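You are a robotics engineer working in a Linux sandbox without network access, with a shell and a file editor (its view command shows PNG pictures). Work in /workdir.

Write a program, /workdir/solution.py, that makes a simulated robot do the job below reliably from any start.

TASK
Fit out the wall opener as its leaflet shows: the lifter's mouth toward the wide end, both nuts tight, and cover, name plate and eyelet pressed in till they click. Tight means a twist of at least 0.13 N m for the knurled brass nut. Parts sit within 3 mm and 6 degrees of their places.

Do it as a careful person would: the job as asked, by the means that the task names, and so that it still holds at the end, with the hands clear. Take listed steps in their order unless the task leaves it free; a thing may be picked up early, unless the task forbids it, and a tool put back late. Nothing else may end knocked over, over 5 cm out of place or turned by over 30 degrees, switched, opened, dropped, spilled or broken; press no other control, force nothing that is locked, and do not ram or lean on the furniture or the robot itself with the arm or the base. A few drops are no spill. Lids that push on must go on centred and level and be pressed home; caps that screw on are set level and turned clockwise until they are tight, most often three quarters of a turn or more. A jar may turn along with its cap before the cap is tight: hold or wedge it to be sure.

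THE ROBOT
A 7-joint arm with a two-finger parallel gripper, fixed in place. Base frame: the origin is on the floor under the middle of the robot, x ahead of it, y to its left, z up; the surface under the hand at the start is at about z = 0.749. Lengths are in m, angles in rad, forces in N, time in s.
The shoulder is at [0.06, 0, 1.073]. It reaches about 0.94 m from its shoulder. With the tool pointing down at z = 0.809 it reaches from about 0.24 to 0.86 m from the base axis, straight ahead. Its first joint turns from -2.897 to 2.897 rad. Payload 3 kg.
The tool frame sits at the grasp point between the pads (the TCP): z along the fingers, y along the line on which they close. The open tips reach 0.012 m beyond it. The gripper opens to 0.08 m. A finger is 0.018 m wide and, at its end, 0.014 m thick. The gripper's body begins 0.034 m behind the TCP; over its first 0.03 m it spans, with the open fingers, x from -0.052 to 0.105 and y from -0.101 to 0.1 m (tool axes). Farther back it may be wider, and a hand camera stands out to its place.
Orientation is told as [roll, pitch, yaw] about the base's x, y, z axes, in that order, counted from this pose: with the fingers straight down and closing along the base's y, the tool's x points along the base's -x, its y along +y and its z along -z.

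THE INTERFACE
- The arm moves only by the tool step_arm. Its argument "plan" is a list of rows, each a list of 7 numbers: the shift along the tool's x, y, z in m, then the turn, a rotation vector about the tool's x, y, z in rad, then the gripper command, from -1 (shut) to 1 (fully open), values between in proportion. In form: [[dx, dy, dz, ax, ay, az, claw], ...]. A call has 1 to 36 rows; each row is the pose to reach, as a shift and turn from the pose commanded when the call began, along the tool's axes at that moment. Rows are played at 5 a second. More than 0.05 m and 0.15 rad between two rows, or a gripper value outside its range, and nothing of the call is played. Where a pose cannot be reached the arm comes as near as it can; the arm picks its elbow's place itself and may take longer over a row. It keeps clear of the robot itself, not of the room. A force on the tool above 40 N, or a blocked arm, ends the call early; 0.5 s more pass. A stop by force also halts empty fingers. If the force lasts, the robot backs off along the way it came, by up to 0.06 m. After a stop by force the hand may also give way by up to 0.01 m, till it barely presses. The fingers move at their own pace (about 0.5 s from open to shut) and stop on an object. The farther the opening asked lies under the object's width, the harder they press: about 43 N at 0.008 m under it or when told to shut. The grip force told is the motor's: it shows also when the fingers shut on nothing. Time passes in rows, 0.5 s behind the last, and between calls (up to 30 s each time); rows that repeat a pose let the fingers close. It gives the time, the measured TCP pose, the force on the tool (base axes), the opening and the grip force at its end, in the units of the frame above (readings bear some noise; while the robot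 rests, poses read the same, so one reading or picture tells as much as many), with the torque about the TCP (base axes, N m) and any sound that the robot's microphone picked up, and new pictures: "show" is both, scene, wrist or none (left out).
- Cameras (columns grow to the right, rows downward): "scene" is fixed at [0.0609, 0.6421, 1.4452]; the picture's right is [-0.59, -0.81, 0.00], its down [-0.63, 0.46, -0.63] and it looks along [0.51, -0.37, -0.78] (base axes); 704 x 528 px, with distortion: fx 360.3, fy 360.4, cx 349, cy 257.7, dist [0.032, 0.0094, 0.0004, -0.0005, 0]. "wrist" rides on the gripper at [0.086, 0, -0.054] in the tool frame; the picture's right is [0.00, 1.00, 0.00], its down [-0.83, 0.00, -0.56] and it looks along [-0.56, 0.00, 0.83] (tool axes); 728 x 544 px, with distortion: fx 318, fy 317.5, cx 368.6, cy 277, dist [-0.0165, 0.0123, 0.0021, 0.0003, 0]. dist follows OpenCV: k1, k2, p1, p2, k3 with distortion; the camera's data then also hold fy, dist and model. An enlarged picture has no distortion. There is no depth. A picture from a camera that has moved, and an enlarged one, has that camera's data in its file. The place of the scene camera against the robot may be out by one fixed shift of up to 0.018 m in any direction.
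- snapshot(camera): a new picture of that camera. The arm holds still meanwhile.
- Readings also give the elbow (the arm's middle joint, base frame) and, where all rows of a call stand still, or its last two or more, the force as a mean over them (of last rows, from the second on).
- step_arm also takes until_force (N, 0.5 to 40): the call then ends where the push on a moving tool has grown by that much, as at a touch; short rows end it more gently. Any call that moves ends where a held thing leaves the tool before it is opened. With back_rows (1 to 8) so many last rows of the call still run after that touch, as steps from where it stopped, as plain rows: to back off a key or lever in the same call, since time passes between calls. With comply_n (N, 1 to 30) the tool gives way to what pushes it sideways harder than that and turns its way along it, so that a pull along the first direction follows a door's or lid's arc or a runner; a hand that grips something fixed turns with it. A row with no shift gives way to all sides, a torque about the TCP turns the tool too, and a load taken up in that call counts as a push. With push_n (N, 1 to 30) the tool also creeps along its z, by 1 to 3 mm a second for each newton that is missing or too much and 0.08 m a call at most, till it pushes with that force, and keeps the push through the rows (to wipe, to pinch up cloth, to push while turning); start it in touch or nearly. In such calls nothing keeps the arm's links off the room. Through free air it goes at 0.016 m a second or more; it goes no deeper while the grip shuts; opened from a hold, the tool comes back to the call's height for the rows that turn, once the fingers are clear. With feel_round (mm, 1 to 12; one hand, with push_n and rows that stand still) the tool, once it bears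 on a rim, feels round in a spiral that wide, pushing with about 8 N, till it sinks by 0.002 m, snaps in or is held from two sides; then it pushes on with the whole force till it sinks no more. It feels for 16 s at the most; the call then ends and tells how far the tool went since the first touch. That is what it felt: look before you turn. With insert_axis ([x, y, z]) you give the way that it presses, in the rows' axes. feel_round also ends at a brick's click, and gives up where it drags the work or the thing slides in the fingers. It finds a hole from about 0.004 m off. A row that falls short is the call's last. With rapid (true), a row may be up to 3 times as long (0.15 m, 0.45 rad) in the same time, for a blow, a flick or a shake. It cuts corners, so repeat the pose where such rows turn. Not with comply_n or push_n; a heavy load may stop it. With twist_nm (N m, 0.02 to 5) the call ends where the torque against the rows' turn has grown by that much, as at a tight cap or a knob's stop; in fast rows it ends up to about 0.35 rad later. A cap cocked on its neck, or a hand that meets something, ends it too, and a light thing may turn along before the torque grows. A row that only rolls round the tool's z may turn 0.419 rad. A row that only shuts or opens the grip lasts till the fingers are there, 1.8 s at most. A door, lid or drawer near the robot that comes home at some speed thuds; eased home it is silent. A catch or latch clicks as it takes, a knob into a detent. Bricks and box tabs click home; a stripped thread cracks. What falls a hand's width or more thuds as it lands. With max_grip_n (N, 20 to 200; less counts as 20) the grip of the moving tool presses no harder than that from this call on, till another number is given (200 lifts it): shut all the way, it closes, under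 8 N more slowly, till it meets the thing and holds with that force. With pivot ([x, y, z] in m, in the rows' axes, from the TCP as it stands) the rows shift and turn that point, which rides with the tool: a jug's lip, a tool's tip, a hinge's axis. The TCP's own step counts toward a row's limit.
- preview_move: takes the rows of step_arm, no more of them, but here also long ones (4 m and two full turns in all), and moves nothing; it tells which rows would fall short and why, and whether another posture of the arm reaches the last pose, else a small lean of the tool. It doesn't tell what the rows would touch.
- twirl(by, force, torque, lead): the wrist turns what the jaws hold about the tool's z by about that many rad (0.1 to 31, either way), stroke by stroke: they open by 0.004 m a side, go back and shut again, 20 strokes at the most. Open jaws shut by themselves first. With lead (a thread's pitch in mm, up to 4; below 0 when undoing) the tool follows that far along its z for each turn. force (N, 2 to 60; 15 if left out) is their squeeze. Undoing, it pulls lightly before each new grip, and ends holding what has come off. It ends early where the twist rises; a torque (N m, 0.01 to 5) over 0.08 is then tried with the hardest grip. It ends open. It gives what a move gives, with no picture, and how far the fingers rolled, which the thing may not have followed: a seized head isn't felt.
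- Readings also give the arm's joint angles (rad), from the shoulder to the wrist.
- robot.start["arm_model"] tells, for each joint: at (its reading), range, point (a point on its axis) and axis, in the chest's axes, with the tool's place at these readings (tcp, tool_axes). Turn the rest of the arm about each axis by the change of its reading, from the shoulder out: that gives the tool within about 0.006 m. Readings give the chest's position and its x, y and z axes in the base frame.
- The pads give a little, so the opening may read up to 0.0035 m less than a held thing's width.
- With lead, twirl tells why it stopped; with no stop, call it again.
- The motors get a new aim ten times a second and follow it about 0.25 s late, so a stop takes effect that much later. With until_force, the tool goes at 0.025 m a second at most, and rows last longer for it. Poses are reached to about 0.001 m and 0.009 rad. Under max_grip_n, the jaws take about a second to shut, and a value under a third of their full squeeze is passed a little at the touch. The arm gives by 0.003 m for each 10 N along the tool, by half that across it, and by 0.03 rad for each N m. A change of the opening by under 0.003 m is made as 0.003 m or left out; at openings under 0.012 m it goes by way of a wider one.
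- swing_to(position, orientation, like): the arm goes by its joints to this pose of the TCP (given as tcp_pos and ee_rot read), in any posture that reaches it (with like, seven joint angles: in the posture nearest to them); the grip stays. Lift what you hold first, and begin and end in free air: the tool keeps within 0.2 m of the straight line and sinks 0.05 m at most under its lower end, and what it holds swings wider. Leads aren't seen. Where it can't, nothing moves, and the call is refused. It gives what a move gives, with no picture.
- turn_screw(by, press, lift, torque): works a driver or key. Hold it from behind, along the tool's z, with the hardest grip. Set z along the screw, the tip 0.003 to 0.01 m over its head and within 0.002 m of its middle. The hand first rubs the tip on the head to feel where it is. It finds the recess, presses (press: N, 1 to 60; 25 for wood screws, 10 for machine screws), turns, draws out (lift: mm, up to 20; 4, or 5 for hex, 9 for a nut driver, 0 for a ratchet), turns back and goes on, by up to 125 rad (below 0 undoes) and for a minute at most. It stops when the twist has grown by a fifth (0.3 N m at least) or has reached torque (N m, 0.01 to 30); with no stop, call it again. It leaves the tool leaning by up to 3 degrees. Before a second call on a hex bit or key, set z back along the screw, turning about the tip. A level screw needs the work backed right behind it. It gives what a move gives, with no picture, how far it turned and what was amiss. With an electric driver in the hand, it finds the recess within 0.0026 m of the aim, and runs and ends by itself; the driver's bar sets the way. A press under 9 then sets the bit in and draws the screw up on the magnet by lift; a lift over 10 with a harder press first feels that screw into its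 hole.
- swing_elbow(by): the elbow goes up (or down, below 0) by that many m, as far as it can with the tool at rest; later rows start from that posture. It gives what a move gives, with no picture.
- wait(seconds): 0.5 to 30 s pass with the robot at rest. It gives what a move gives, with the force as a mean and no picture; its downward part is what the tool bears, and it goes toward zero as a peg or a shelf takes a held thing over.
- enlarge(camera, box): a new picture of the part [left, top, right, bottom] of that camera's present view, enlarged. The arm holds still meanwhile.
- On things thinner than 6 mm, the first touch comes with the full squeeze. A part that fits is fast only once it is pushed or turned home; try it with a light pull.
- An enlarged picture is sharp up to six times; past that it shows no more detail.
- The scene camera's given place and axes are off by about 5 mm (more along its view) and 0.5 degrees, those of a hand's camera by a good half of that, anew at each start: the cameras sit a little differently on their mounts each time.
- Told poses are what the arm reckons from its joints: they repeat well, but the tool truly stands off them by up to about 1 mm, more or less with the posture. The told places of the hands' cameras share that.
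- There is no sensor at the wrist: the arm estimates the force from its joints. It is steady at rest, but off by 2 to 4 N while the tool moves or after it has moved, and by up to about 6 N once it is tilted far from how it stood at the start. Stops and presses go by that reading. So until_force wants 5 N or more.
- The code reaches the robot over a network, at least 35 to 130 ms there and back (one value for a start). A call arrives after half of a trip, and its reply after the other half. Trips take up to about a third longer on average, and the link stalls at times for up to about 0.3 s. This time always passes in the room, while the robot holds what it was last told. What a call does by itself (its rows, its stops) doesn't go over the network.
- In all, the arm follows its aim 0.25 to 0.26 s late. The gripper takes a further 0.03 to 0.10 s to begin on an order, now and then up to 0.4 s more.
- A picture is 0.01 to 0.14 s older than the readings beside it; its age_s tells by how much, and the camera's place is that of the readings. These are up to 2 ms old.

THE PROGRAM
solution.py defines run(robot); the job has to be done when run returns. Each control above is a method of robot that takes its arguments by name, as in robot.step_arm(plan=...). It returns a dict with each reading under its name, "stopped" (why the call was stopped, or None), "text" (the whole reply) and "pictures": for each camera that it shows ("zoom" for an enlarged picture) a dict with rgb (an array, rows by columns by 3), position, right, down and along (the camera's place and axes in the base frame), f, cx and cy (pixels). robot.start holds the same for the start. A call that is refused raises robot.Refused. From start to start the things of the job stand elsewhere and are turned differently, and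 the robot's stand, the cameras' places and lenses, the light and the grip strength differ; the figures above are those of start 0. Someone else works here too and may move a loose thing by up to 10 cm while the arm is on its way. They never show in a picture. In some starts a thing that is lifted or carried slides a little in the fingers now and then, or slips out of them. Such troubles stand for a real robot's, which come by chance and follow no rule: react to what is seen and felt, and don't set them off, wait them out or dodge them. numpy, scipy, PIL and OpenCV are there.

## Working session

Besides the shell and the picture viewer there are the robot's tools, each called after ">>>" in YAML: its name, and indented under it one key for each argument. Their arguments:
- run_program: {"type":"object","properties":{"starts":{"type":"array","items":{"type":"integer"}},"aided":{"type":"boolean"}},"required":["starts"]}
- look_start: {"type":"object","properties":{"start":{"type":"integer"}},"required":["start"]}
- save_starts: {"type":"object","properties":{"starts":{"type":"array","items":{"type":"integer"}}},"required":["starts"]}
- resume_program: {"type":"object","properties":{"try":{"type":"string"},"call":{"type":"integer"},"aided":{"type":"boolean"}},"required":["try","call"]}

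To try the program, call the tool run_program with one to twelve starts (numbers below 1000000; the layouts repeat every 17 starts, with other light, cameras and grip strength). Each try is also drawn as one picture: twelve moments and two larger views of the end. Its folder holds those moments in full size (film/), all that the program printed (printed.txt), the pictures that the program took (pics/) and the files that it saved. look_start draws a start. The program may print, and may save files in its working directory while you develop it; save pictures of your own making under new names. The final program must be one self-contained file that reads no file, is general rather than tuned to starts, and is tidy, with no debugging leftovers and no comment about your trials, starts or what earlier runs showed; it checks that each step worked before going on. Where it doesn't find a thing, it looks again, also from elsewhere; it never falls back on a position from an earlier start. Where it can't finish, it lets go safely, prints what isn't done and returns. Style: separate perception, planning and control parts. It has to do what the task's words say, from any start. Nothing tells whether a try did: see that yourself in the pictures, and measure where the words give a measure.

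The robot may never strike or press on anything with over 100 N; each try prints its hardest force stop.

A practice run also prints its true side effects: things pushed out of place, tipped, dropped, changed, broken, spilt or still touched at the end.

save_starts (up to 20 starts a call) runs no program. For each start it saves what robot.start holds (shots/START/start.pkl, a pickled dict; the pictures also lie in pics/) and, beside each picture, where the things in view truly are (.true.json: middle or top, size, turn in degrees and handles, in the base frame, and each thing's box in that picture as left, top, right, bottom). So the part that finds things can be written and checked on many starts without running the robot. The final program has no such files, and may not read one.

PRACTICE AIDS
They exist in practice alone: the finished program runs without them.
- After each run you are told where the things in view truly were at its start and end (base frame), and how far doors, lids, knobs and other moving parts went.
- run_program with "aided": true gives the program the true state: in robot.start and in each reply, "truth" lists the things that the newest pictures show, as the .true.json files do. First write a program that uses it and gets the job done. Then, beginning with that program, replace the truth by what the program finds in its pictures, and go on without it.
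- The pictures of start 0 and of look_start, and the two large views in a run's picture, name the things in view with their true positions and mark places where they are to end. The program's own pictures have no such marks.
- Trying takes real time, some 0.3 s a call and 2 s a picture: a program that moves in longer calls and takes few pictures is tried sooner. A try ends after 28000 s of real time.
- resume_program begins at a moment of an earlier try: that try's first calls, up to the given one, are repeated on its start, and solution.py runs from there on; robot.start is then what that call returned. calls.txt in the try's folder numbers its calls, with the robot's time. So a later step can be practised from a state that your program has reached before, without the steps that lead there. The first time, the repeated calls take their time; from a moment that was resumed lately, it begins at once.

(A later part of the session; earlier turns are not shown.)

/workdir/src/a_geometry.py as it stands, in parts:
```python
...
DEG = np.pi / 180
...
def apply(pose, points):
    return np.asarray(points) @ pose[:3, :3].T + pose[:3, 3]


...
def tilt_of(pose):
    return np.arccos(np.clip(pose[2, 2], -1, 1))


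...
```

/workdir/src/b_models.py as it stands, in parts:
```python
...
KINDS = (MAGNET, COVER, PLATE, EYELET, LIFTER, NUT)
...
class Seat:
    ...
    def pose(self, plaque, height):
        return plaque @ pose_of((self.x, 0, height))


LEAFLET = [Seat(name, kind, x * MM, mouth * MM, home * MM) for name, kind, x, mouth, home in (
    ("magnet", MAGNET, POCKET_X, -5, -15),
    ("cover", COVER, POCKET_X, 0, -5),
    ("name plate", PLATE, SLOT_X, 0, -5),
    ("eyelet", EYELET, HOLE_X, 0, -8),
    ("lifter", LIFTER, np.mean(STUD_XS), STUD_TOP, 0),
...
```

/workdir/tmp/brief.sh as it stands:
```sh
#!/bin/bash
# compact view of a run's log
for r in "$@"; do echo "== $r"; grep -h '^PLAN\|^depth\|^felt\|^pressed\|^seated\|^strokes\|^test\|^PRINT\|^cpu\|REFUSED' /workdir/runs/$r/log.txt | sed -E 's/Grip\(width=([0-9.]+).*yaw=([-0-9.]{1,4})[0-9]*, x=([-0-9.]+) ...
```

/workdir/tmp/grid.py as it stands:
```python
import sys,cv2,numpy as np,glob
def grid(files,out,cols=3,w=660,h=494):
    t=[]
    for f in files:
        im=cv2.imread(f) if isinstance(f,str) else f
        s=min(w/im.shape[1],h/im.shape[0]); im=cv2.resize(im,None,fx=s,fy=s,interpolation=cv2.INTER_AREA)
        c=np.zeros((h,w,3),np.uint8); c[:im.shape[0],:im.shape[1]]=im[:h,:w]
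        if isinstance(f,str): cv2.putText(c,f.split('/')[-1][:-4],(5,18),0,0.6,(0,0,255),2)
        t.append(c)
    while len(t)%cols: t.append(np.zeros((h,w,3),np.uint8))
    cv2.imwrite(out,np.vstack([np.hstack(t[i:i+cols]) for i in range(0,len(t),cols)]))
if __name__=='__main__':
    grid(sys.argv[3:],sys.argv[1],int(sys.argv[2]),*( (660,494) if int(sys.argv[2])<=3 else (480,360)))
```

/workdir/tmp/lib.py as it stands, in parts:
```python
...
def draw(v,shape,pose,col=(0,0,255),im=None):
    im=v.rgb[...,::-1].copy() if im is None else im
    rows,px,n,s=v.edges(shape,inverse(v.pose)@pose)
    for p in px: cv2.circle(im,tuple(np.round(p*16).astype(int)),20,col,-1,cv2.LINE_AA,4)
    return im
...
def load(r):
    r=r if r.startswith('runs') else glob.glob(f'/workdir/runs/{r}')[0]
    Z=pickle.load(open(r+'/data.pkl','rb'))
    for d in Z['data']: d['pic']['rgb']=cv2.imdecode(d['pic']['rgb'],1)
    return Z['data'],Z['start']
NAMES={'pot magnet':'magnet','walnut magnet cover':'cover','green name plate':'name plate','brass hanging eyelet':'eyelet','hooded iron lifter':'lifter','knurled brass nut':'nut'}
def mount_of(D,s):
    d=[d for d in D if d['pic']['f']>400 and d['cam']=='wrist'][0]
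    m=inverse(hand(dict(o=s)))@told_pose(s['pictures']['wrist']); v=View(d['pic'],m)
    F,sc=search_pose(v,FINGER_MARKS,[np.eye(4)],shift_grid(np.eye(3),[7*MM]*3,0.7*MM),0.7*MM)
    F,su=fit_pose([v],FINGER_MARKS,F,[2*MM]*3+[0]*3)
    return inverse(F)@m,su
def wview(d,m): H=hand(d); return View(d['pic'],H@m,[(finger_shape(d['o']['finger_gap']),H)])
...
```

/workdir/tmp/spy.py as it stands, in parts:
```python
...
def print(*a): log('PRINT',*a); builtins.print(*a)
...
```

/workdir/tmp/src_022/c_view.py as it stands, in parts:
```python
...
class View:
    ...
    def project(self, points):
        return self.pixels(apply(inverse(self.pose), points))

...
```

>>> run_program:
  starts: [1,5,9,12]
  aided: true

```text
start 1: the program ran to its end; ended at 1980 s after 1022 calls; force stops 0; side effects: none; picture: runs/023_start1/film.png
truly, at the start (base frame, m): pot magnet middle [0.563, 0.623, 0.745], turned -34.0 degrees; hooded iron lifter middle [0.364, 0.464, 0.752], turned 94.0 degrees; walnut magnet cover middle [0.303, 0.205, 0.748], turned -74.0 degrees; green name plate middle [0.313, 0.357, 0.747], turned -136.0 degrees; brass hanging eyelet middle [0.375, 0.341, 0.748], turned -110.0 degrees; knurled brass nut middle [0.288, 0.267, 0.748], turned 139.0 degrees; knurled brass nut middle [0.383, 0.215, 0.748], turned 27.0 degrees; opener plaque middle [0.53, 0.41, 0.766], turned -90.0 degrees; caddy end panel middle [0.385, 0.155, 0.808], turned 0.0 degrees; caddy cross divider middle [0.363, 0.11, 0.779], turned 0.0 degrees; blue fixings pack middle [0.335, 0.73, 0.755], turned -95.0 degrees; caddy cross divider middle [0.565, 0.155, 0.779], turned 0.0 degrees; caddy end panel middle [0.543, 0.11, 0.808], turned 0.0 degrees
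truly, at the end (base frame, m): hooded iron lifter middle [0.381, 0.472, 0.761], turned -9.0 degrees; walnut magnet cover middle [0.53, 0.357, 0.772], turned -141.0 degrees; green name plate middle [0.531, 0.301, 0.771], turned -90.0 degrees; brass hanging eyelet middle [0.53, 0.526, 0.769], turned -10.0 degrees; knurled brass nut middle [0.288, 0.267, 0.748], turned 139.0 degrees; knurled brass nut middle [0.383, 0.215, 0.748], turned 27.0 degrees; opener plaque middle [0.53, 0.409, 0.766], turned -90.0 degrees; caddy end panel middle [0.385, 0.155, 0.808], turned 0.0 degrees; caddy cross divider middle [0.565, 0.155, 0.779], turned 0.0 degrees; caddy end panel middle [0.543, 0.11, 0.808], turned 0.0 degrees; leaflet middle [0.802, 0.411, 0.873], turned -91.0 degrees; caddy cross divider middle [0.363, 0.11, 0.779], turned 0.0 degrees; pine slat middle [0.45, 0.065, 0.758], turned -90.0 degrees
truly, parts that move: brown carton right top flap turns from 90 (shut) to 0 (open) degrees: -0 at the start, -0 to -0 on the way, -0 at the end; brown carton right wall turns from 90 (shut) to 0 (open) degrees: 2 at the start, 2 to 2 on the way, 2 at the end; brown carton right bottom flap turns from 90 (shut) to 0 (open) degrees: -0 at the start, -0 to -0 on the way, -0 at the end
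Setback: the magnet slipped out of the fingers.
Setback: the magnet slipped out of the fingers.
Setback: the cover slipped out of the fingers.
Setback: the name plate slipped out of the fingers.
Setback: the eyelet slipped out of the fingers.
Setback: the eyelet slipped out of the fingers.
Setback: no grip was found that can seat the eyelet.
Setback: the eyelet slipped out of the fingers.
Setback: no grip was found that can seat the eyelet.
Setback: the lifter slipped out of the fingers.
Setback: the tumbled lifter cannot be reached.
Setback: the tumbled lifter cannot be reached.
Setback: the fingers met something beside the lifter.
Setback: the fingers met something beside the lifter.
Setback: no lifter is in sight.
Setback: the fingers met something beside the lifter.
Setback: the fingers met something beside the lifter.
Setback: no lifter is in sight.
Not done: lifter, first nut, second nut.

start 5: the program ran to its end; ended at 1627 s after 700 calls; force stops 0; side effects: none; picture: runs/023_start5/film.png
truly, at the start (base frame, m): pot magnet middle [0.306, 0.406, 0.745], turned -86.0 degrees; hooded iron lifter middle [0.304, 0.52, 0.752], turned -65.0 degrees; walnut magnet cover middle [0.31, 0.348, 0.748], turned 126.0 degrees; green name plate middle [0.352, 0.626, 0.747], turned -55.0 degrees; brass hanging eyelet middle [0.388, 0.465, 0.748], turned 23.0 degrees; knurled brass nut middle [0.367, 0.412, 0.748], turned 69.0 degrees; knurled brass nut middle [0.395, 0.369, 0.748], turned -157.0 degrees; caddy end panel middle [0.385, 0.255, 0.808], turned 0.0 degrees; caddy cross divider middle [0.363, 0.21, 0.779], turned 0.0 degrees; caddy end panel middle [0.543, 0.21, 0.808], turned 0.0 degrees; pine slat middle [0.45, 0.128,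 0.758], turned -90.0 degrees; pine slat middle [0.45, 0.165, 0.758], turned -90.0 degrees; pine slat middle [0.45, 0.09, 0.758], turned -90.0 degrees; walnut slat middle [0.45, 0.053, 0.758], turned -90.0 degrees; walnut slat middle [0.45, 0.015, 0.758], turned -90.0 degrees; caddy cross divider middle [0.565, 0.255, 0.779], turned 0.0 degrees
truly, at the end (base frame, m): hooded iron lifter middle [0.304, 0.52, 0.752], turned -65.0 degrees; walnut magnet cover middle [0.529, 0.458, 0.772], turned -64.0 degrees; green name plate middle [0.43, 0.298, 0.753], turned -43.0 degrees; brass hanging eyelet middle [0.388, 0.465, 0.748], turned 24.0 degrees; knurled brass nut middle [0.367, 0.412, 0.748], turned 69.0 degrees; knurled brass nut middle [0.395, 0.369, 0.748], turned -157.0 degrees; opener plaque middle [0.53, 0.51, 0.766], turned -90.0 degrees; caddy end panel middle [0.385, 0.255, 0.808], turned -1.0 degrees; caddy cross divider middle [0.565, 0.255, 0.779], turned 0.0 degrees; leaflet middle [0.789, 0.514, 0.873], turned -89.0 degrees; caddy end panel middle [0.543, 0.21, 0.808], turned 0.0 degrees; caddy cross divider middle [0.363, 0.21, 0.779], turned 0.0 degrees; pine slat middle [0.45, 0.165, 0.758], turned -90.0 degrees
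truly, parts that move: brown carton right bottom flap turns from 90 (shut) to 0 (open) degrees: -0 at the start, -0 to -0 on the way, -0 at the end; brown carton right wall turns from 90 (shut) to 0 (open) degrees: 2 at the start, 2 to 2 on the way, 2 at the end
Setback: the magnet slipped out of the fingers.
Setback: the magnet slipped out of the fingers.
Setback: the cover slipped out of the fingers.
Setback: the name plate slipped out of the fingers.
Setback: no name plate is in sight.
Setback: the tumbled name plate cannot be reached.
Setback: no name plate is in sight.
Setback: no name plate is in sight.
Setback: the tumbled name plate cannot be reached.
Setback: the tumbled name plate cannot be reached.
Setback: the tumbled name plate cannot be reached.
Setback: no name plate is in sight.
Not done: name plate, eyelet, lifter, first nut, second nut.

start 9: the program ran to its end; ended at 755 s after 376 calls; force stops 0; side effects: none; picture: runs/023_start9/film.png
truly, at the start (base frame, m): pot magnet middle [0.351, 0.639, 0.745], turned -161.0 degrees; hooded iron lifter middle [0.346, 0.514, 0.752], turned -36.0 degrees; walnut magnet cover middle [0.381, 0.31, 0.748], turned -95.0 degrees; green name plate middle [0.314, 0.349, 0.747], turned -47.0 degrees; brass hanging eyelet middle [0.277, 0.599, 0.748], turned -155.0 degrees; knurled brass nut middle [0.377, 0.398, 0.748], turned 104.0 degrees; knurled brass nut middle [0.324, 0.257, 0.748], turned -147.0 degrees; caddy end panel middle [0.543, 0.16, 0.808], turned 0.0 degrees; caddy end panel middle [0.385, 0.205, 0.808], turned 0.0 degrees; caddy cross divider middle [0.565, 0.205, 0.779], turned 0.0 degrees; caddy cross divider middle [0.363, 0.16, 0.779], turned 0.0 degrees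; pine slat middle [0.45, 0.115, 0.758], turned -90.0 degrees; pine slat middle [0.45, 0.078, 0.758], turned -90.0 degrees; pine slat middle [0.45, 0.04, 0.758], turned -90.0 degrees; walnut slat middle [0.45, 0.003, 0.758], turned -90.0 degrees; walnut grip middle [0.607, 0.015, 0.765], turned -2.0 degrees
truly, at the end (base frame, m): pot magnet middle [0.317, 0.494, 0.752], turned -82.0 degrees; hooded iron lifter middle [0.347, 0.515, 0.752], turned -37.0 degrees; walnut magnet cover middle [0.381, 0.31, 0.748], turned -95.0 degrees; green name plate middle [0.314, 0.349, 0.747], turned -47.0 degrees; brass hanging eyelet middle [0.277, 0.599, 0.748], turned -155.0 degrees; knurled brass nut middle [0.377, 0.398, 0.748], turned 104.0 degrees; knurled brass nut middle [0.324, 0.257, 0.748], turned -147.0 degrees; opener plaque middle [0.53, 0.46, 0.766], turned -90.0 degrees; caddy end panel middle [0.385, 0.205, 0.808], turned 0.0 degrees; leaflet middle [0.783, 0.465, 0.873], turned -87.0 degrees; caddy cross divider middle [0.565, 0.205, 0.779], turned 0.0 degrees; caddy end panel middle [0.543, 0.16, 0.808], turned 0.0 degrees; caddy cross divider middle [0.363, 0.16, 0.779], turned 0.0 degrees; pine slat middle [0.45, 0.115, 0.758], turned -90.0 degrees
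truly, parts that move: brown carton right bottom flap turns from 90 (shut) to 0 (open) degrees: -0 at the start, -0 to -0 on the way, -0 at the end; brown carton right wall turns from 90 (shut) to 0 (open) degrees: 2 at the start, 2 to 2 on the way, 2 at the end; brown carton back bottom flap turns from 90 (shut) to 0 (open) degrees: 0 at the start, 0 to 0 on the way, 0 at the end
Setback: the magnet slipped out of the fingers.
Setback: no magnet is in sight.
Setback: no magnet is in sight.
Setback: no magnet is in sight.
Setback: no magnet is in sight.
Setback: no magnet is in sight.
Setback: no magnet is in sight.
Setback: no magnet is in sight.
Setback: no magnet is in sight.
Not done: magnet, cover, name plate, eyelet, lifter, first nut, second nut.

start 12: the program ran to its end; ended at 1790 s after 839 calls; force stops 0; side effects: none; picture: runs/023_start12/film.png
truly, at the start (base frame, m): pot magnet middle [0.531, 0.406, 0.745], turned 61.0 degrees; hooded iron lifter middle [0.326, 0.463, 0.752], turned 89.0 degrees; walnut magnet cover middle [0.55, 0.48, 0.748], turned -23.0 degrees; green name plate middle [0.248, 0.454, 0.747], turned 69.0 degrees; brass hanging eyelet middle [0.24, 0.565, 0.748], turned 107.0 degrees; knurled brass nut middle [0.478, 0.506, 0.748], turned 69.0 degrees; knurled brass nut middle [0.472, 0.46, 0.748], turned -39.0 degrees
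truly, at the end (base frame, m): hooded iron lifter middle [0.403, 0.629, 0.781], turned 0.0 degrees; walnut magnet cover middle [0.492, 0.629, 0.772], turned -46.0 degrees; green name plate middle [0.548, 0.629, 0.771], turned 1.0 degrees; brass hanging eyelet middle [0.323, 0.629, 0.769], turned 96.0 degrees; knurled brass nut middle [0.368, 0.629, 0.783], turned -166.0 degrees; knurled brass nut middle [0.44, 0.629, 0.783], turned 48.0 degrees; opener plaque middle [0.44, 0.629, 0.766], turned 0.0 degrees; leaflet middle [0.44, 0.899, 0.873], turned 0.0 degrees; caddy end panel middle [0.695, 0.485, 0.808], turned 90.0 degrees; caddy cross divider middle [0.695, 0.665, 0.779], turned 90.0 degrees; caddy end panel middle [0.74, 0.643, 0.808], turned 90.0 degrees; shipping label middle [0.06, 0.655, 0.815], turned 0.0 degrees; caddy cross divider middle [0.74, 0.463, 0.779], turned 90.0 degrees
truly, parts that move: brown carton right wall turns from 90 (shut) to 0 (open) degrees: 2 at the start, 2 to 2 on the way, 2 at the end; brown carton right bottom flap turns from 90 (shut) to 0 (open) degrees: -0 at the start, -0 to -0 on the way, -0 at the end; brown carton back bottom flap turns from 90 (shut) to 0 (open) degrees: 0 at the start, 0 to 0 on the way, 0 at the end; brown carton right top flap turns from 90 (shut) to 0 (open) degrees: -0 at the start, -0 to -0 on the way, -0 at the end
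Setback: the magnet slipped out of the fingers.
Setback: the cover slipped out of the fingers.
Setback: the name plate slipped out of the fingers.
Setback: the eyelet slipped out of the fingers.
Setback: the lifter slipped out of the fingers.
Setback: the lifter slipped out of the fingers.
Setback: the lifter slipped out of the fingers.
Setback: the nut slipped out of the fingers.
Setback: the nut slipped out of the fingers.
Setback: the nut slipped out of the fingers.
The wall opener is fitted out.
```

```bash
cd /workdir; cat > tmp/t42.py <<'E'
exec(open('/workdir/tmp/lib.py').read())
def studies(r):
    D,s=load(r); m,su=mount_of(D,s)
    for i,d in enumerate(D):
        k=d.get('kept',{})
        if 'study' in k:
            st=k['study']; V=[wview(e,m) for e in D[i-st['count']+1:i+1]]
            for v in V: v.blockers+=[(seat.kind.shape,seat.pose(st['plaque'],seat.home)) for seat in LEAFLET if seat.name in st['seated']]
            T=[t for e in D[i-st['count']+1:i+1] for t in e['truth'] or [] if NAMES.get(t['name'])==st['kind'] and np.linalg.norm(np.array(t['centre'])-st['middle'])<0.03]
            T=min(T,key=lambda t:np.linalg.norm(np.array(t['centre'])-st['middle'])) if T else None
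            yield i,st,V,k.get('confirm'),T
KN={k.name:k for k in KINDS}
if __name__=='__main__':
  for r in sys.argv[1:]:
    print('==',r)
    for i,st,V,c,T in studies(r):
        mid=apply(c['pose'],KN[c['kind']].middle)
        print(i,st['kind'],st['count'],'->',c['kind'],round(c['score'],2),'tilt',round(tilt_of(c['pose'])/DEG),mid.round(3),'| truth',(T['tilt'],((mid-T['centre'])*1e3).round(1),((st['middle']-T['centre'])*1e3).round(0)) if T else None)
E
python tmp/t42.py 023_start1 023_start5 023_start9 023_start12
```

```text
== 023_start1
19 magnet 4 -> magnet 0.86 tilt 0 [0.39  0.284 0.746] | truth (180, array([-0.2, -0.4,  0.7]), array([-1., -2., -0.]))
35 magnet 4 -> magnet 0.69 tilt 0 [0.47  0.326 0.774] | truth (180, array([-0.1, -0.1,  0.4]), array([-1., -1., -1.]))
48 cover 4 -> cover 0.84 tilt 0 [0.41  0.373 0.747] | truth (0, array([-0.3, -0.2, -0.7]), array([-0., -1., -1.]))
65 name plate 4 -> name plate 0.33 tilt 0 [0.407 0.312 0.749] | truth None
69 name plate 4 -> name plate 0.7 tilt 0 [0.392 0.304 0.748] | truth (0, array([-0.9, -0.3,  1.2]), array([ 0., -4., -0.]))
81 eyelet 4 -> eyelet 0.83 tilt 180 [0.466 0.522 0.767] | truth (180, array([-0.1, -0.2,  1.2]), array([ 1.,  1., -0.]))
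86 eyelet 4 -> eyelet 0.83 tilt 180 [0.317 0.525 0.749] | truth (180, array([ 0. , -0. ,  1.2]), array([ 1.,  1., -0.]))
91 eyelet 4 -> eyelet 0.81 tilt 180 [0.315 0.41  0.749] | truth (180, array([-0.6, -0.5,  1.2]), array([-1., -2., -0.]))
96 eyelet 4 -> eyelet 0.81 tilt 180 [0.318 0.375 0.749] | truth (180, array([-0.9, -0.3,  1.3]), array([-1., -0., -0.]))
111 eyelet 4 -> eyelet 0.81 tilt 180 [0.318 0.375 0.749] | truth (180, array([-0.8, -0.4,  1.1]), array([-1., -1., -1.]))
116 eyelet 4 -> eyelet 0.78 tilt 180 [0.32  0.343 0.749] | truth (180, array([-0.4, -0.8,  1.3]), array([-0., -2., -1.]))
121 eyelet 4 -> eyelet 0.78 tilt 180 [0.318 0.342 0.749] | truth (180, array([-0.9, -0.1,  1.3]), array([-1., -1., -1.]))
126 eyelet 4 -> eyelet 0.81 tilt 180 [0.317 0.373 0.749] | truth (180, array([-0.4, -0.7,  1. ]), array([-1., -2., -1.]))
131 eyelet 4 -> eyelet 0.79 tilt 180 [0.322 0.34  0.749] | truth (180, array([-0.2,  0. ,  1.3]), array([-1., -1., -1.]))
137 eyelet 4 -> eyelet 0.8 tilt 180 [0.319 0.342 0.749] | truth None
142 eyelet 4 -> eyelet 0.75 tilt 180 [0.317 0.373 0.749] | truth (180, array([-0.9, -0.1,  1.2]), array([-2., -1., -1.]))
147 eyelet 4 -> eyelet 0.8 tilt 180 [0.32  0.343 0.749] | truth (180, array([-0.2, -0.4,  1.2]), array([-1., -1., -1.]))
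152 eyelet 4 -> eyelet 0.75 tilt 180 [0.314 0.374 0.749] | truth (180, array([-0.8, -0.3,  1.3]), array([-0., -2., -1.]))
157 eyelet 4 -> eyelet 0.79 tilt 180 [0.32  0.343 0.749] | truth (180, array([ 0.1, -1. ,  1.3]), array([-1., -2., -1.]))
163 eyelet 4 -> eyelet 0.81 tilt 180 [0.317 0.356 0.749] | truth (180, array([-0.4, -0.6,  1.2]), array([-0., -1., -1.]))
168 eyelet 4 -> eyelet 0.8 tilt 180 [0.322 0.341 0.749] | truth (180, array([-0. , -0.1,  1.2]), array([-1., -0., -1.]))
173 eyelet 4 -> eyelet 0.81 tilt 180 [0.317 0.375 0.749] | truth (180, array([-0.7, -0.5,  1.1]), array([-1., -1., -1.]))
178 eyelet 4 -> eyelet 0.79 tilt 180 [0.319 0.342 0.749] | truth (180, array([ 0. , -0.6,  1.2]), array([ 1., -1., -1.]))
183 eyelet 4 -> eyelet 0.8 tilt 180 [0.319 0.343 0.749] | truth (180, array([-0.8, -0.3,  1.4]), array([-0., -1., -1.]))
198 eyelet 4 -> eyelet 0.87 tilt 0 [0.331 0.37  0.749] | truth (0, array([ 0.1, -0.3,  0.8]), array([-1., -1., -0.]))
211 lifter 4 -> lifter 0.73 tilt 160 [0.403 0.465 0.75 ] | truth (160, array([ 0.8, -0.8, -1.4]), array([7., 1., 0.]))
226 lifter 4 -> lifter 0.56 tilt 157 [0.402 0.467 0.748] | truth (160, array([ 0.2,  0.5, -2.5]), array([7., 1., 1.]))
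232 lifter 4 -> lifter 0.62 tilt 158 [0.402 0.466 0.75 ] | truth (160, array([-0.5,  0.3, -0.7]), array([4., 1., 0.]))
237 lifter 4 -> lifter 0.63 tilt 94 [0.381 0.472 0.762] | truth (93, array([-0.2, -1.1,  0.9]), array([ 14.,   3., -10.]))
243 lifter 4 -> lifter 0.63 tilt 95 [0.381 0.472 0.761] | truth (93, array([-0.4, -1.3,  0.2]), array([  0.,   2., -10.]))
262 lifter 4 -> lifter 0.16 tilt 98 [0.232 0.3   0.754] | truth None
269 lifter 4 -> lifter 0.51 tilt 94 [0.381 0.471 0.762] | truth (93, array([-0.1, -0.7,  1. ]), array([  1.,   4., -10.]))
278 lifter 4 -> lifter 0.5 tilt 95 [0.381 0.472 0.759] | truth (93, array([ 0. , -0.1, -1.9]), array([  1.,   6., -10.]))
== 023_start5
21 magnet 4 -> magnet 0.69 tilt 0 [0.427 0.436 0.747] | truth (0, array([0.3, 0.4, 2.1]), array([ 1., -1.,  0.]))
38 magnet 4 -> magnet 0.73 tilt 0 [0.5   0.464 0.775] | truth (0, array([-0.7, -0.5,  1.4]), array([-2., -0.,  0.]))
51 cover 4 -> cover 0.59 tilt 93 [0.369 0.587 0.758] | truth (93, array([ 1. ,  0.2, -2.3]), array([ -1.,   7., -12.]))
56 cover 4 -> cover 0.89 tilt 0 [0.357 0.581 0.748] | truth (0, array([ 0.3, -0.5,  0.4]), array([-1., -0.,  0.]))
69 name plate 4 -> name plate 0.18 tilt 91 [0.447 0.305 0.749] | truth None
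73 name plate 4 -> name plate 0.39 tilt 17 [0.429 0.298 0.755] | truth (17, array([-0.6,  0.3,  1.6]), array([-1.,  3., -5.]))
77 name plate 4 -> name plate 0.08 tilt 14 [0.632 0.404 0.747] | truth None
82 name plate 4 -> name plate 0.09 tilt 89 [0.257 0.288 0.727] | truth None
86 name plate 4 -> name plate 0.09 tilt 106 [0.574 0.331 0.75 ] | truth None
91 name plate 4 -> name plate 0.13 tilt 4 [0.262 0.46  0.736] | truth None
95 name plate 4 -> name plate 0.14 tilt 92 [0.421 0.312 0.736] | truth None
100 name plate 4 -> name plate 0.1 tilt 9 [0.28  0.734 0.733] | truth None
104 name plate 4 -> name plate 0.07 tilt 4 [0.264 0.589 0.741] | truth None
119 name plate 4 -> name plate 0.39 tilt 17 [0.43  0.298 0.755] | truth (17, array([-0.5,  0.4,  1.6]), array([ 1.,  3., -5.]))
125 name plate 4 -> name plate 0.38 tilt 17 [0.429 0.297 0.755] | truth (17, array([-1. , -0.6,  1.6]), array([ 1.,  4., -5.]))
129 name plate 4 -> name plate 0.12 tilt 92 [0.565 0.283 0.745] | truth None
133 name plate 4 -> name plate 0.09 tilt 8 [0.262 0.283 0.733] | truth None
137 name plate 4 -> name plate 0.12 tilt 99 [0.577 0.341 0.746] | truth None
141 name plate 4 -> name plate 0.08 tilt 90 [0.296 0.201 0.73 ] | truth None
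146 name plate 4 -> name plate 0.15 tilt 38 [0.425 0.4   0.762] | truth None
150 name plate 4 -> name plate 0.13 tilt 1 [0.576 0.289 0.739] | truth None
155 name plate 4 -> name plate 0.11 tilt 22 [0.26  0.466 0.733] | truth None
160 name plate 4 -> name plate 0.14 tilt 16 [0.283 0.735 0.729] | truth None
164 name plate 4 -> name plate 0.1 tilt 9 [0.264 0.589 0.741] | truth None
170 name plate 4 -> name plate 0.38 tilt 17 [0.43  0.298 0.755] | truth (17, array([-0.3, -0.3,  1.8]), array([-1.,  3., -5.]))
174 name plate 4 -> name plate 0.15 tilt 42 [0.458 0.298 0.768] | truth None
178 name plate 4 -> name plate 0.1 tilt 13 [0.57  0.33  0.751] | truth None
182 name plate 4 -> name plate 0.09 tilt 17 [0.265 0.28  0.737] | truth None
186 name plate 4 -> name plate 0.05 tilt 90 [0.297 0.221 0.746] | truth None
191 name plate 4 -> name plate 0.12 tilt 59 [0.57  0.331 0.75 ] | truth None
196 name plate 4 -> name plate 0.12 tilt 13 [0.264 0.462 0.738] | truth None
201 name plate 4 -> name plate 0.12 tilt 12 [0.28  0.734 0.737] | truth None
205 name plate 4 -> name plate 0.07 tilt 5 [0.265 0.585 0.741] | truth None
220 name plate 4 -> name plate 0.4 tilt 17 [0.429 0.298 0.755] | truth (17, array([-0.6, -0.1,  1.7]), array([ 1.,  3., -5.]))
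226 name plate 4 -> name plate 0.39 tilt 17 [0.43  0.298 0.755] | truth (17, array([-0.5, -0.2,  1.5]), array([ 3.,  3., -5.]))
232 name plate 4 -> name plate 0.42 tilt 17 [0.429 0.298 0.755] | truth (17, array([-0.7,  0.3,  1.7]), array([ 1.,  3., -5.]))
247 name plate 4 -> name plate 0.37 tilt 17 [0.43  0.3   0.754] | truth (17, array([0.5, 1.8, 1.5]), array([ 4.,  1., -6.]))
251 name plate 4 -> name plate 0.09 tilt 4 [0.556 0.285 0.76 ] | truth None
255 name plate 4 -> name plate 0.12 tilt 103 [0.577 0.338 0.754] | truth None
259 name plate 4 -> name plate 0.1 tilt 89 [0.257 0.29  0.727] | truth None
263 name plate 4 -> name plate 0.07 tilt 90 [0.294 0.199 0.734] | truth None
268 name plate 4 -> name plate 0.09 tilt 2 [0.57  0.289 0.739] | truth None
273 name plate 4 -> name plate 0.1 tilt 9 [0.261 0.459 0.736] | truth None
277 name plate 4 -> name plate 0.14 tilt 91 [0.421 0.312 0.734] | truth None
282 name plate 4 -> name plate 0.13 tilt 12 [0.28  0.735 0.736] | truth None
286 name plate 4 -> name plate 0.07 tilt 19 [0.264 0.587 0.74 ] | truth None
== 023_start9
20 magnet 4 -> magnet 0.08 tilt 89 [0.531 0.361 0.778] | truth None
25 magnet 4 -> magnet 0.09 tilt 75 [0.525 0.319 0.756] | truth None
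29 magnet 4 -> magnet 0.23 tilt 68 [0.538 0.326 0.766] | truth None
33 magnet 4 -> magnet 0.24 tilt 69 [0.545 0.327 0.768] | truth None
38 magnet 4 -> magnet 0.22 tilt 15 [0.506 0.584 0.761] | truth None
40 magnet 2 -> magnet 0.22 tilt 16 [0.553 0.585 0.764] | truth None
56 magnet 4 -> magnet 0.26 tilt 66 [0.532 0.372 0.768] | truth None
61 magnet 4 -> magnet 0.27 tilt 69 [0.541 0.326 0.768] | truth None
69 magnet 4 -> magnet 0.22 tilt 76 [0.518 0.325 0.768] | truth None
73 magnet 4 -> magnet 0.26 tilt 69 [0.543 0.327 0.768] | truth None
80 magnet 4 -> magnet 0.21 tilt 81 [0.537 0.369 0.77 ] | truth None
98 magnet 4 -> magnet 0.16 tilt 65 [0.513 0.321 0.76 ] | truth None
102 magnet 4 -> magnet 0.23 tilt 66 [0.53  0.327 0.766] | truth None
107 magnet 4 -> magnet 0.24 tilt 15 [0.506 0.583 0.76 ] | truth None
109 magnet 2 -> magnet 0.21 tilt 4 [0.553 0.585 0.764] | truth None
116 magnet 4 -> magnet 0.15 tilt 66 [0.512 0.321 0.761] | truth None
120 magnet 4 -> magnet 0.26 tilt 69 [0.541 0.327 0.767] | truth None
127 magnet 4 -> magnet 0.2 tilt 79 [0.537 0.369 0.77 ] | truth None
133 magnet 4 -> magnet 0.25 tilt 17 [0.505 0.583 0.761] | truth None
135 magnet 2 -> magnet 0.21 tilt 17 [0.553 0.584 0.766] | truth None
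148 magnet 2 -> magnet 0.35 tilt 88 [0.699 0.531 0.755] | truth None
154 magnet 4 -> magnet 0.23 tilt 76 [0.519 0.325 0.768] | truth None
158 magnet 4 -> magnet 0.12 tilt 72 [0.538 0.318 0.761] | truth None
163 magnet 4 -> magnet 0.23 tilt 15 [0.506 0.583 0.761] | truth None
165 magnet 2 -> magnet 0.22 tilt 16 [0.553 0.584 0.764] | truth None
== 023_start12
19 magnet 4 -> magnet 0.76 tilt 0 [0.51  0.455 0.746] | truth (180, array([-0.4, -0.3,  0.6]), array([-0., -1.,  0.]))
32 cover 4 -> cover 0.84 tilt 3 [0.509 0.491 0.75 ] | truth (180, array([ 0.7, -0.4,  2.3]), array([ 0., -1., -0.]))
45 name plate 4 -> name plate 0.63 tilt 0 [0.578 0.431 0.748] | truth (0, array([-0.8, -0.8,  1.4]), array([-1., -2.,  0.]))
59 eyelet 4 -> eyelet 0.7 tilt 59 [0.322 0.573 0.769] | truth (59, array([-0.5, -0.3,  0.9]), array([-2.,  0., -2.]))
64 eyelet 4 -> eyelet 0.75 tilt 0 [0.379 0.458 0.749] | truth (0, array([-0.8,  0.1,  1.1]), array([-1., -1.,  0.]))
78 lifter 4 -> lifter 0.69 tilt 0 [0.321 0.465 0.751] | truth (0, array([-0.6,  0.2, -1. ]), array([-6., -1., -0.]))
94 lifter 4 -> lifter 0.69 tilt 0 [0.32  0.465 0.751] | truth (0, array([-0.4,  0.1, -0.8]), array([-6.,  1., -0.]))
101 lifter 4 -> lifter 0.68 tilt 0 [0.39  0.593 0.779] | truth (0, array([-0.1,  0.1, -1.7]), array([  0.,   3., -11.]))
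106 lifter 4 -> lifter 0.72 tilt 0 [0.318 0.496 0.751] | truth (0, array([-1.1, -0.5, -1. ]), array([-1.,  6., -0.]))
118 nut 4 -> nut 0.68 tilt 90 [0.419 0.567 0.766] | truth (90, array([-0. ,  0.1, -2.2]), array([ 1., -0., -1.]))
123 nut 4 -> nut 0.78 tilt 0 [0.412 0.492 0.748] | truth (0, array([ 0.2,  0.1, -0.2]), array([1., 0., 1.]))
134 nut 4 -> nut 0.79 tilt 0 [0.478 0.506 0.749] | truth (0, array([-0.2,  0.1,  1. ]), array([1., 1., 1.]))
141 nut 4 -> nut 0.77 tilt 90 [0.329 0.498 0.752] | truth (90, array([-0.5, -0.7,  2.2]), array([ 0.,  0., -1.]))
146 nut 4 -> nut 0.82 tilt 0 [0.354 0.459 0.748] | truth (0, array([-1.3,  0.5,  0.4]), array([-2., -1.,  1.]))
163 nut 4 -> nut 0.89 tilt 1 [0.354 0.458 0.749] | truth (0, array([-0.9,  0.1,  0.7]), array([-1., -0., -0.]))
```

```bash
cd /workdir; tmp/brief.sh 023_start1 023_start5 023_start12 | sed 's/test //g' | grep "right\|==" | cut -c1-200; cat > tmp/t43.py <<'E'
exec(open('/workdir/tmp/t42.py').read().split("if __name__")[0])
ims=[]
for a in sys.argv[1:]:
    r,ns=a.split(':'); ns=[int(n) for n in ns.split(',')]
    for i,st,V,c,T in studies(r):
        if i in ns: ims+=[draw(v,KN[c['kind']].shape,c['pose']) if os.environ.get('DRAW') else v.rgb[...,::-1] for v in (V+V)[:4]]
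grid(ims,'tmp/o.png',4,440,330)
E
python tmp/t43.py 023_start1:19 023_start5:21 023_start12:32 023_start5:56
```

```text
== 023_start1
PLAN right eyelet w0.024 yaw0.0 x0.0 y0.0 p0.011 23.3 lean 0 43 tilt 180 137;
PLAN right eyelet w0.024 yaw0.0 x0.0 y0.0 p0.011 23.3 lean 0 43 tilt 180 137;
PLAN right eyelet w0.024 yaw0.0 x0.0 y0.0 p0.011 23.3 lean 0 43 tilt 180 137;
PLAN right eyelet w0.024 yaw0.0 x0.0 y0.0 p0.011 23.3 lean 0 43 tilt 180 137;PRINT Setback: the eyelet slipped out of the fingers.;seated [0. -0. 5.8 6.5 -0.2 -0. ] 0.09 0.0 0.53;
PLAN right eyelet w0.024 yaw0.0 x0.0 y0.0 p0.011 23.3 lean 0 43 tilt 180 137;
PLAN right eyelet w0.024 yaw0.0 x0.0 y0.0 p0.011 23.3 lean 0 43 tilt 180 137;
PLAN right eyelet w0.024 yaw0.0 x0.0 y0.0 p0.011 23.3 lean 0 43 tilt 180 137;
PLAN right eyelet w0.024 yaw0.0 x0.0 y0.0 p0.011 23.3 lean 0 43 tilt 180 137;
PLAN right eyelet w0.024 yaw0.0 x0.0 y0.0 p0.011 23.3 lean 0 43 tilt 180 137;PRINT Setback: no grip was found that can seat the eyelet.;seated [0. -0.1 6. 6.7 -4.7 -0. ] 0.11 0.08 0.52;
PLAN right eyelet w0.024 yaw0.0 x0.0 y0.0 p0.011 23.3 lean 0 43 tilt 180 137;
PLAN right eyelet w0.024 yaw0.0 x0.0 y0.0 p0.011 23.3 lean 0 43 tilt 180 137;
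PLAN right eyelet w0.024 yaw0.0 x0.0 y0.0 p0.011 23.3 lean 0 43 tilt 180 137;
PLAN right eyelet w0.024 yaw0.0 x0.0 y0.0 p0.011 23.3 lean 0 43 tilt 180 137;
PLAN right eyelet w0.024 yaw0.0 x0.0 y0.0 p0.011 23.3 lean 0 43 tilt 180 137;PRINT Setback: the eyelet slipped out of the fingers.;seated [0. -0.1 6.3 8.6 3.2 0. ] 0.1 0.09 0.52;
PLAN right eyelet w0.024 yaw0.0 x0.0 y0.0 p0.011 23.3 lean 0 43 tilt 180 137;
PLAN right eyelet w0.024 yaw0.0 x0.0 y0.0 p0.011 23.3 lean 0 43 tilt 180 137;
PLAN right eyelet w0.024 yaw0.0 x0.0 y0.0 p0.011 23.3 lean 0 43 tilt 180 137;
PLAN right eyelet w0.024 yaw0.0 x0.0 y0.0 p0.011 23.3 lean 0 43 tilt 180 137;
PLAN right eyelet w0.024 yaw0.0 x0.0 y0.0 p0.011 22.9 lean -22 43 tilt 180 115;PRINT Setback: no grip was found that can seat the eyelet.;seated [0. -0.1 5.5 12.5 -6.7 0. ] 0.1 0.09 0.51;
PLAN right lifter w0.04 yaw0 x-0.005 y0.0 p0.005 30.4 lean 0 43 tilt 158 115;
PLAN right lifter w0.03 yaw1.57 x0.0017 y0.0 p0.011 8.2 lean -29 43 tilt 94 22;PRINT Setback: the fingers met something beside the lifter.;seated [0.1 0.1 6.1 3.7 9.2 1.9] 0.06 0.09 0.14;
PLAN right lifter w0.03 yaw1.57 x0.0017 y0.008 p0.011 8.7 lean -29 43 tilt 95 23;PRINT Setback: the fingers met something beside the lifter.;seated [-0. 0.2 5.5 -2.1 6. -3. ] 0.06 0.08 0.13;PRINT Setb
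PLAN right lifter w0.03 yaw1.57 x0.0017 y0.0 p0.011 8.2 lean -29 43 tilt 94 22;PRINT Setback: the fingers met something beside the lifter.;seated [0. -0.3 5.8 14.5 6.7 -1.5] 0.06 0.07 0.15;
PLAN right lifter w0.03 yaw1.57 x0.0017 y0.008 p0.011 8.7 lean -29 43 tilt 95 23;PRINT Setback: the fingers met something beside the lifter.;seated [-0. 0.1 5.8 -13.8 5.5 -1.9] 0.06 0.08 0.11;PRINT Se
== 023_start5
PLAN right cover w0.039799999999999995 yaw0.0 x0.0 y0.0 p0.011 8.8 lean -15 43 tilt 93 35;
== 023_start12
PLAN right eyelet w0.024 yaw0.0 x0.0 y0.0 p0.011 6.0 lean -8 43 tilt 59 8;
PLAN right lifter w0.04 yaw0 x0.002 y0.0 p0.011 0.0 lean 0 0 tilt 0 0;
PLAN right first nut w0.0206 yaw0.0 x0.0 y0.0 p0.011 7.0 lean -29 43 tilt 90 18;
PLAN right second nut w0.0206 yaw0.0 x0.0 y0.0 p0.011 5.9 lean -15 43 tilt 90 32;
```

View /workdir/tmp/o.png

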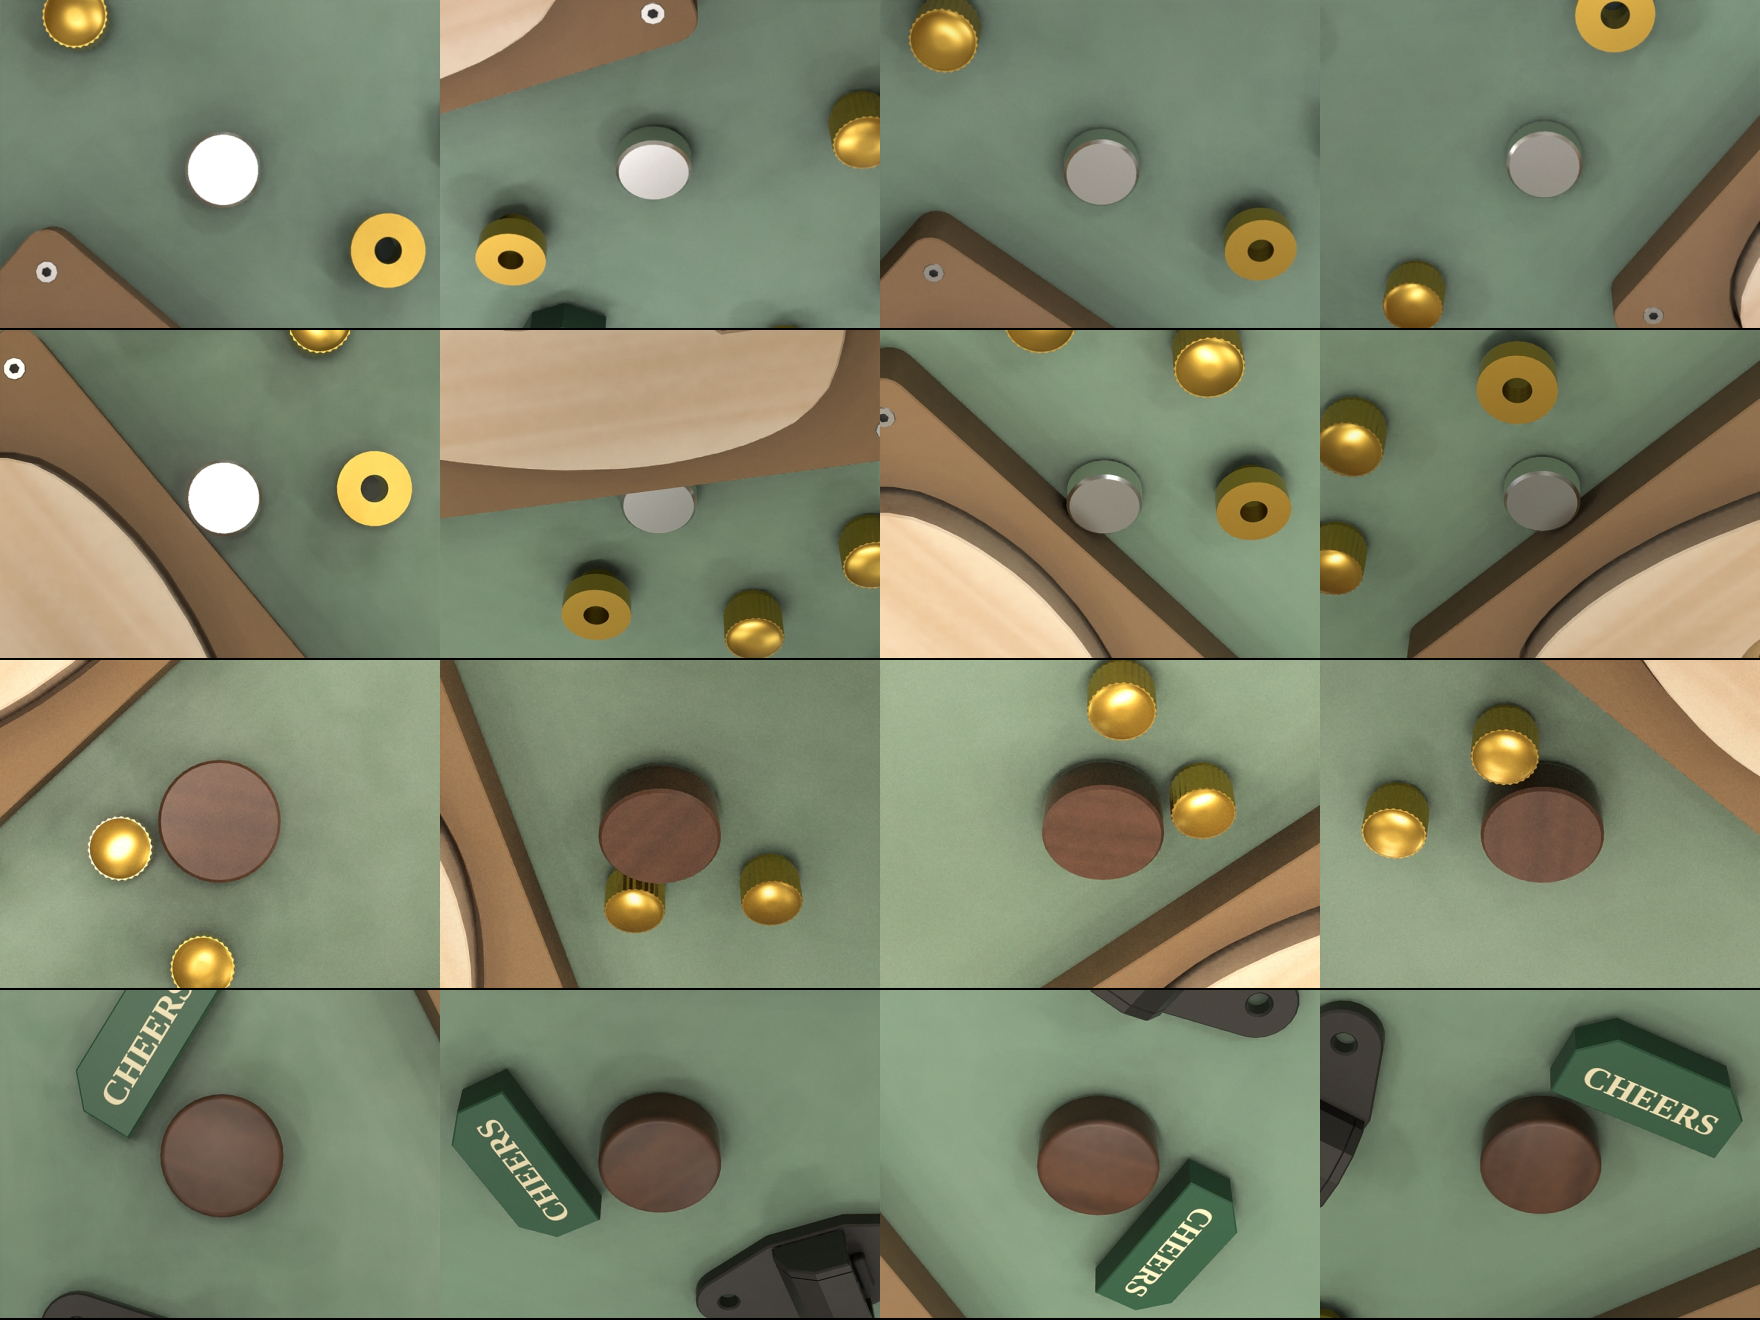

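```bash
cd /workdir; cat > tmp/t44.py <<'E'
exec(open('/workdir/tmp/t42.py').read().split("if __name__")[0])
ims=[]
for r,ns in (('023_start5',[73]),('023_start1',[211,243])):
    for i,st,V,c,T in studies(r):
        if i in ns: ims+=[draw(v,KN[c['kind']].shape,c['pose']) for v in V]
D,s=load('023_start9'); m,su=mount_of(D,s)
for i,d in enumerate(D[:37]):
    if d['pic']['f']<400 and d['cam']=='wrist' and i>14:
        v=wview(d,m); x,y=v.project(np.array([0.317,0.494,0.752])).astype(int); print(i,x,y)
        if 40<x<680 and 30<y<510 and len(ims)<16: ims.append(v.rgb[y-30:y+30,x-40:x+40,::-1])
grid(ims,'tmp/o.png',4,440,330)
E
python tmp/t44.py; grep -A1 "pic 73$" runs/023_start5/log.txt | head -3;  grep "confirm" runs/023_start5/log.txt | grep "plate" | head -8 | cut -c1-200
```

```text
15 505 274
16 582 322
21 455 244
34 359 445
   #243 enlarge wrist [305, 229, 434, 325] pic 73
   trial name plate 190 0.55 [0.4293 0.2987 0.7546] [0.   0.29 0.96] -46
confirm [('name plate', [0.3508, 0.6262, 0.7404], -59, 0, 0.78, 1.0)]
confirm [('name plate', [0.351, 0.6276, 0.7404], -59, 0, 0.78, 0.78)]
confirm [('name plate', [0.4424, 0.3097, 0.7494], 80, 91, 0.23, 0.75)]
confirm [('name plate', [0.4294, 0.2963, 0.7479], -46, 17, 0.49, 0.78)]
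confirm [('name plate', [0.6299, 0.4039, 0.7397], 180, 14, 0.21, 0.41)]
confirm [('name plate', [0.2642, 0.2877, 0.7272], 0, 89, 0.32, 0.3)]
confirm [('name plate', [0.5738, 0.3243, 0.7519], -91, 106, 0.21, 0.43)]
confirm [('name plate', [0.261, 0.4595, 0.7287], 180, 4, 0.27, 0.5)]
```

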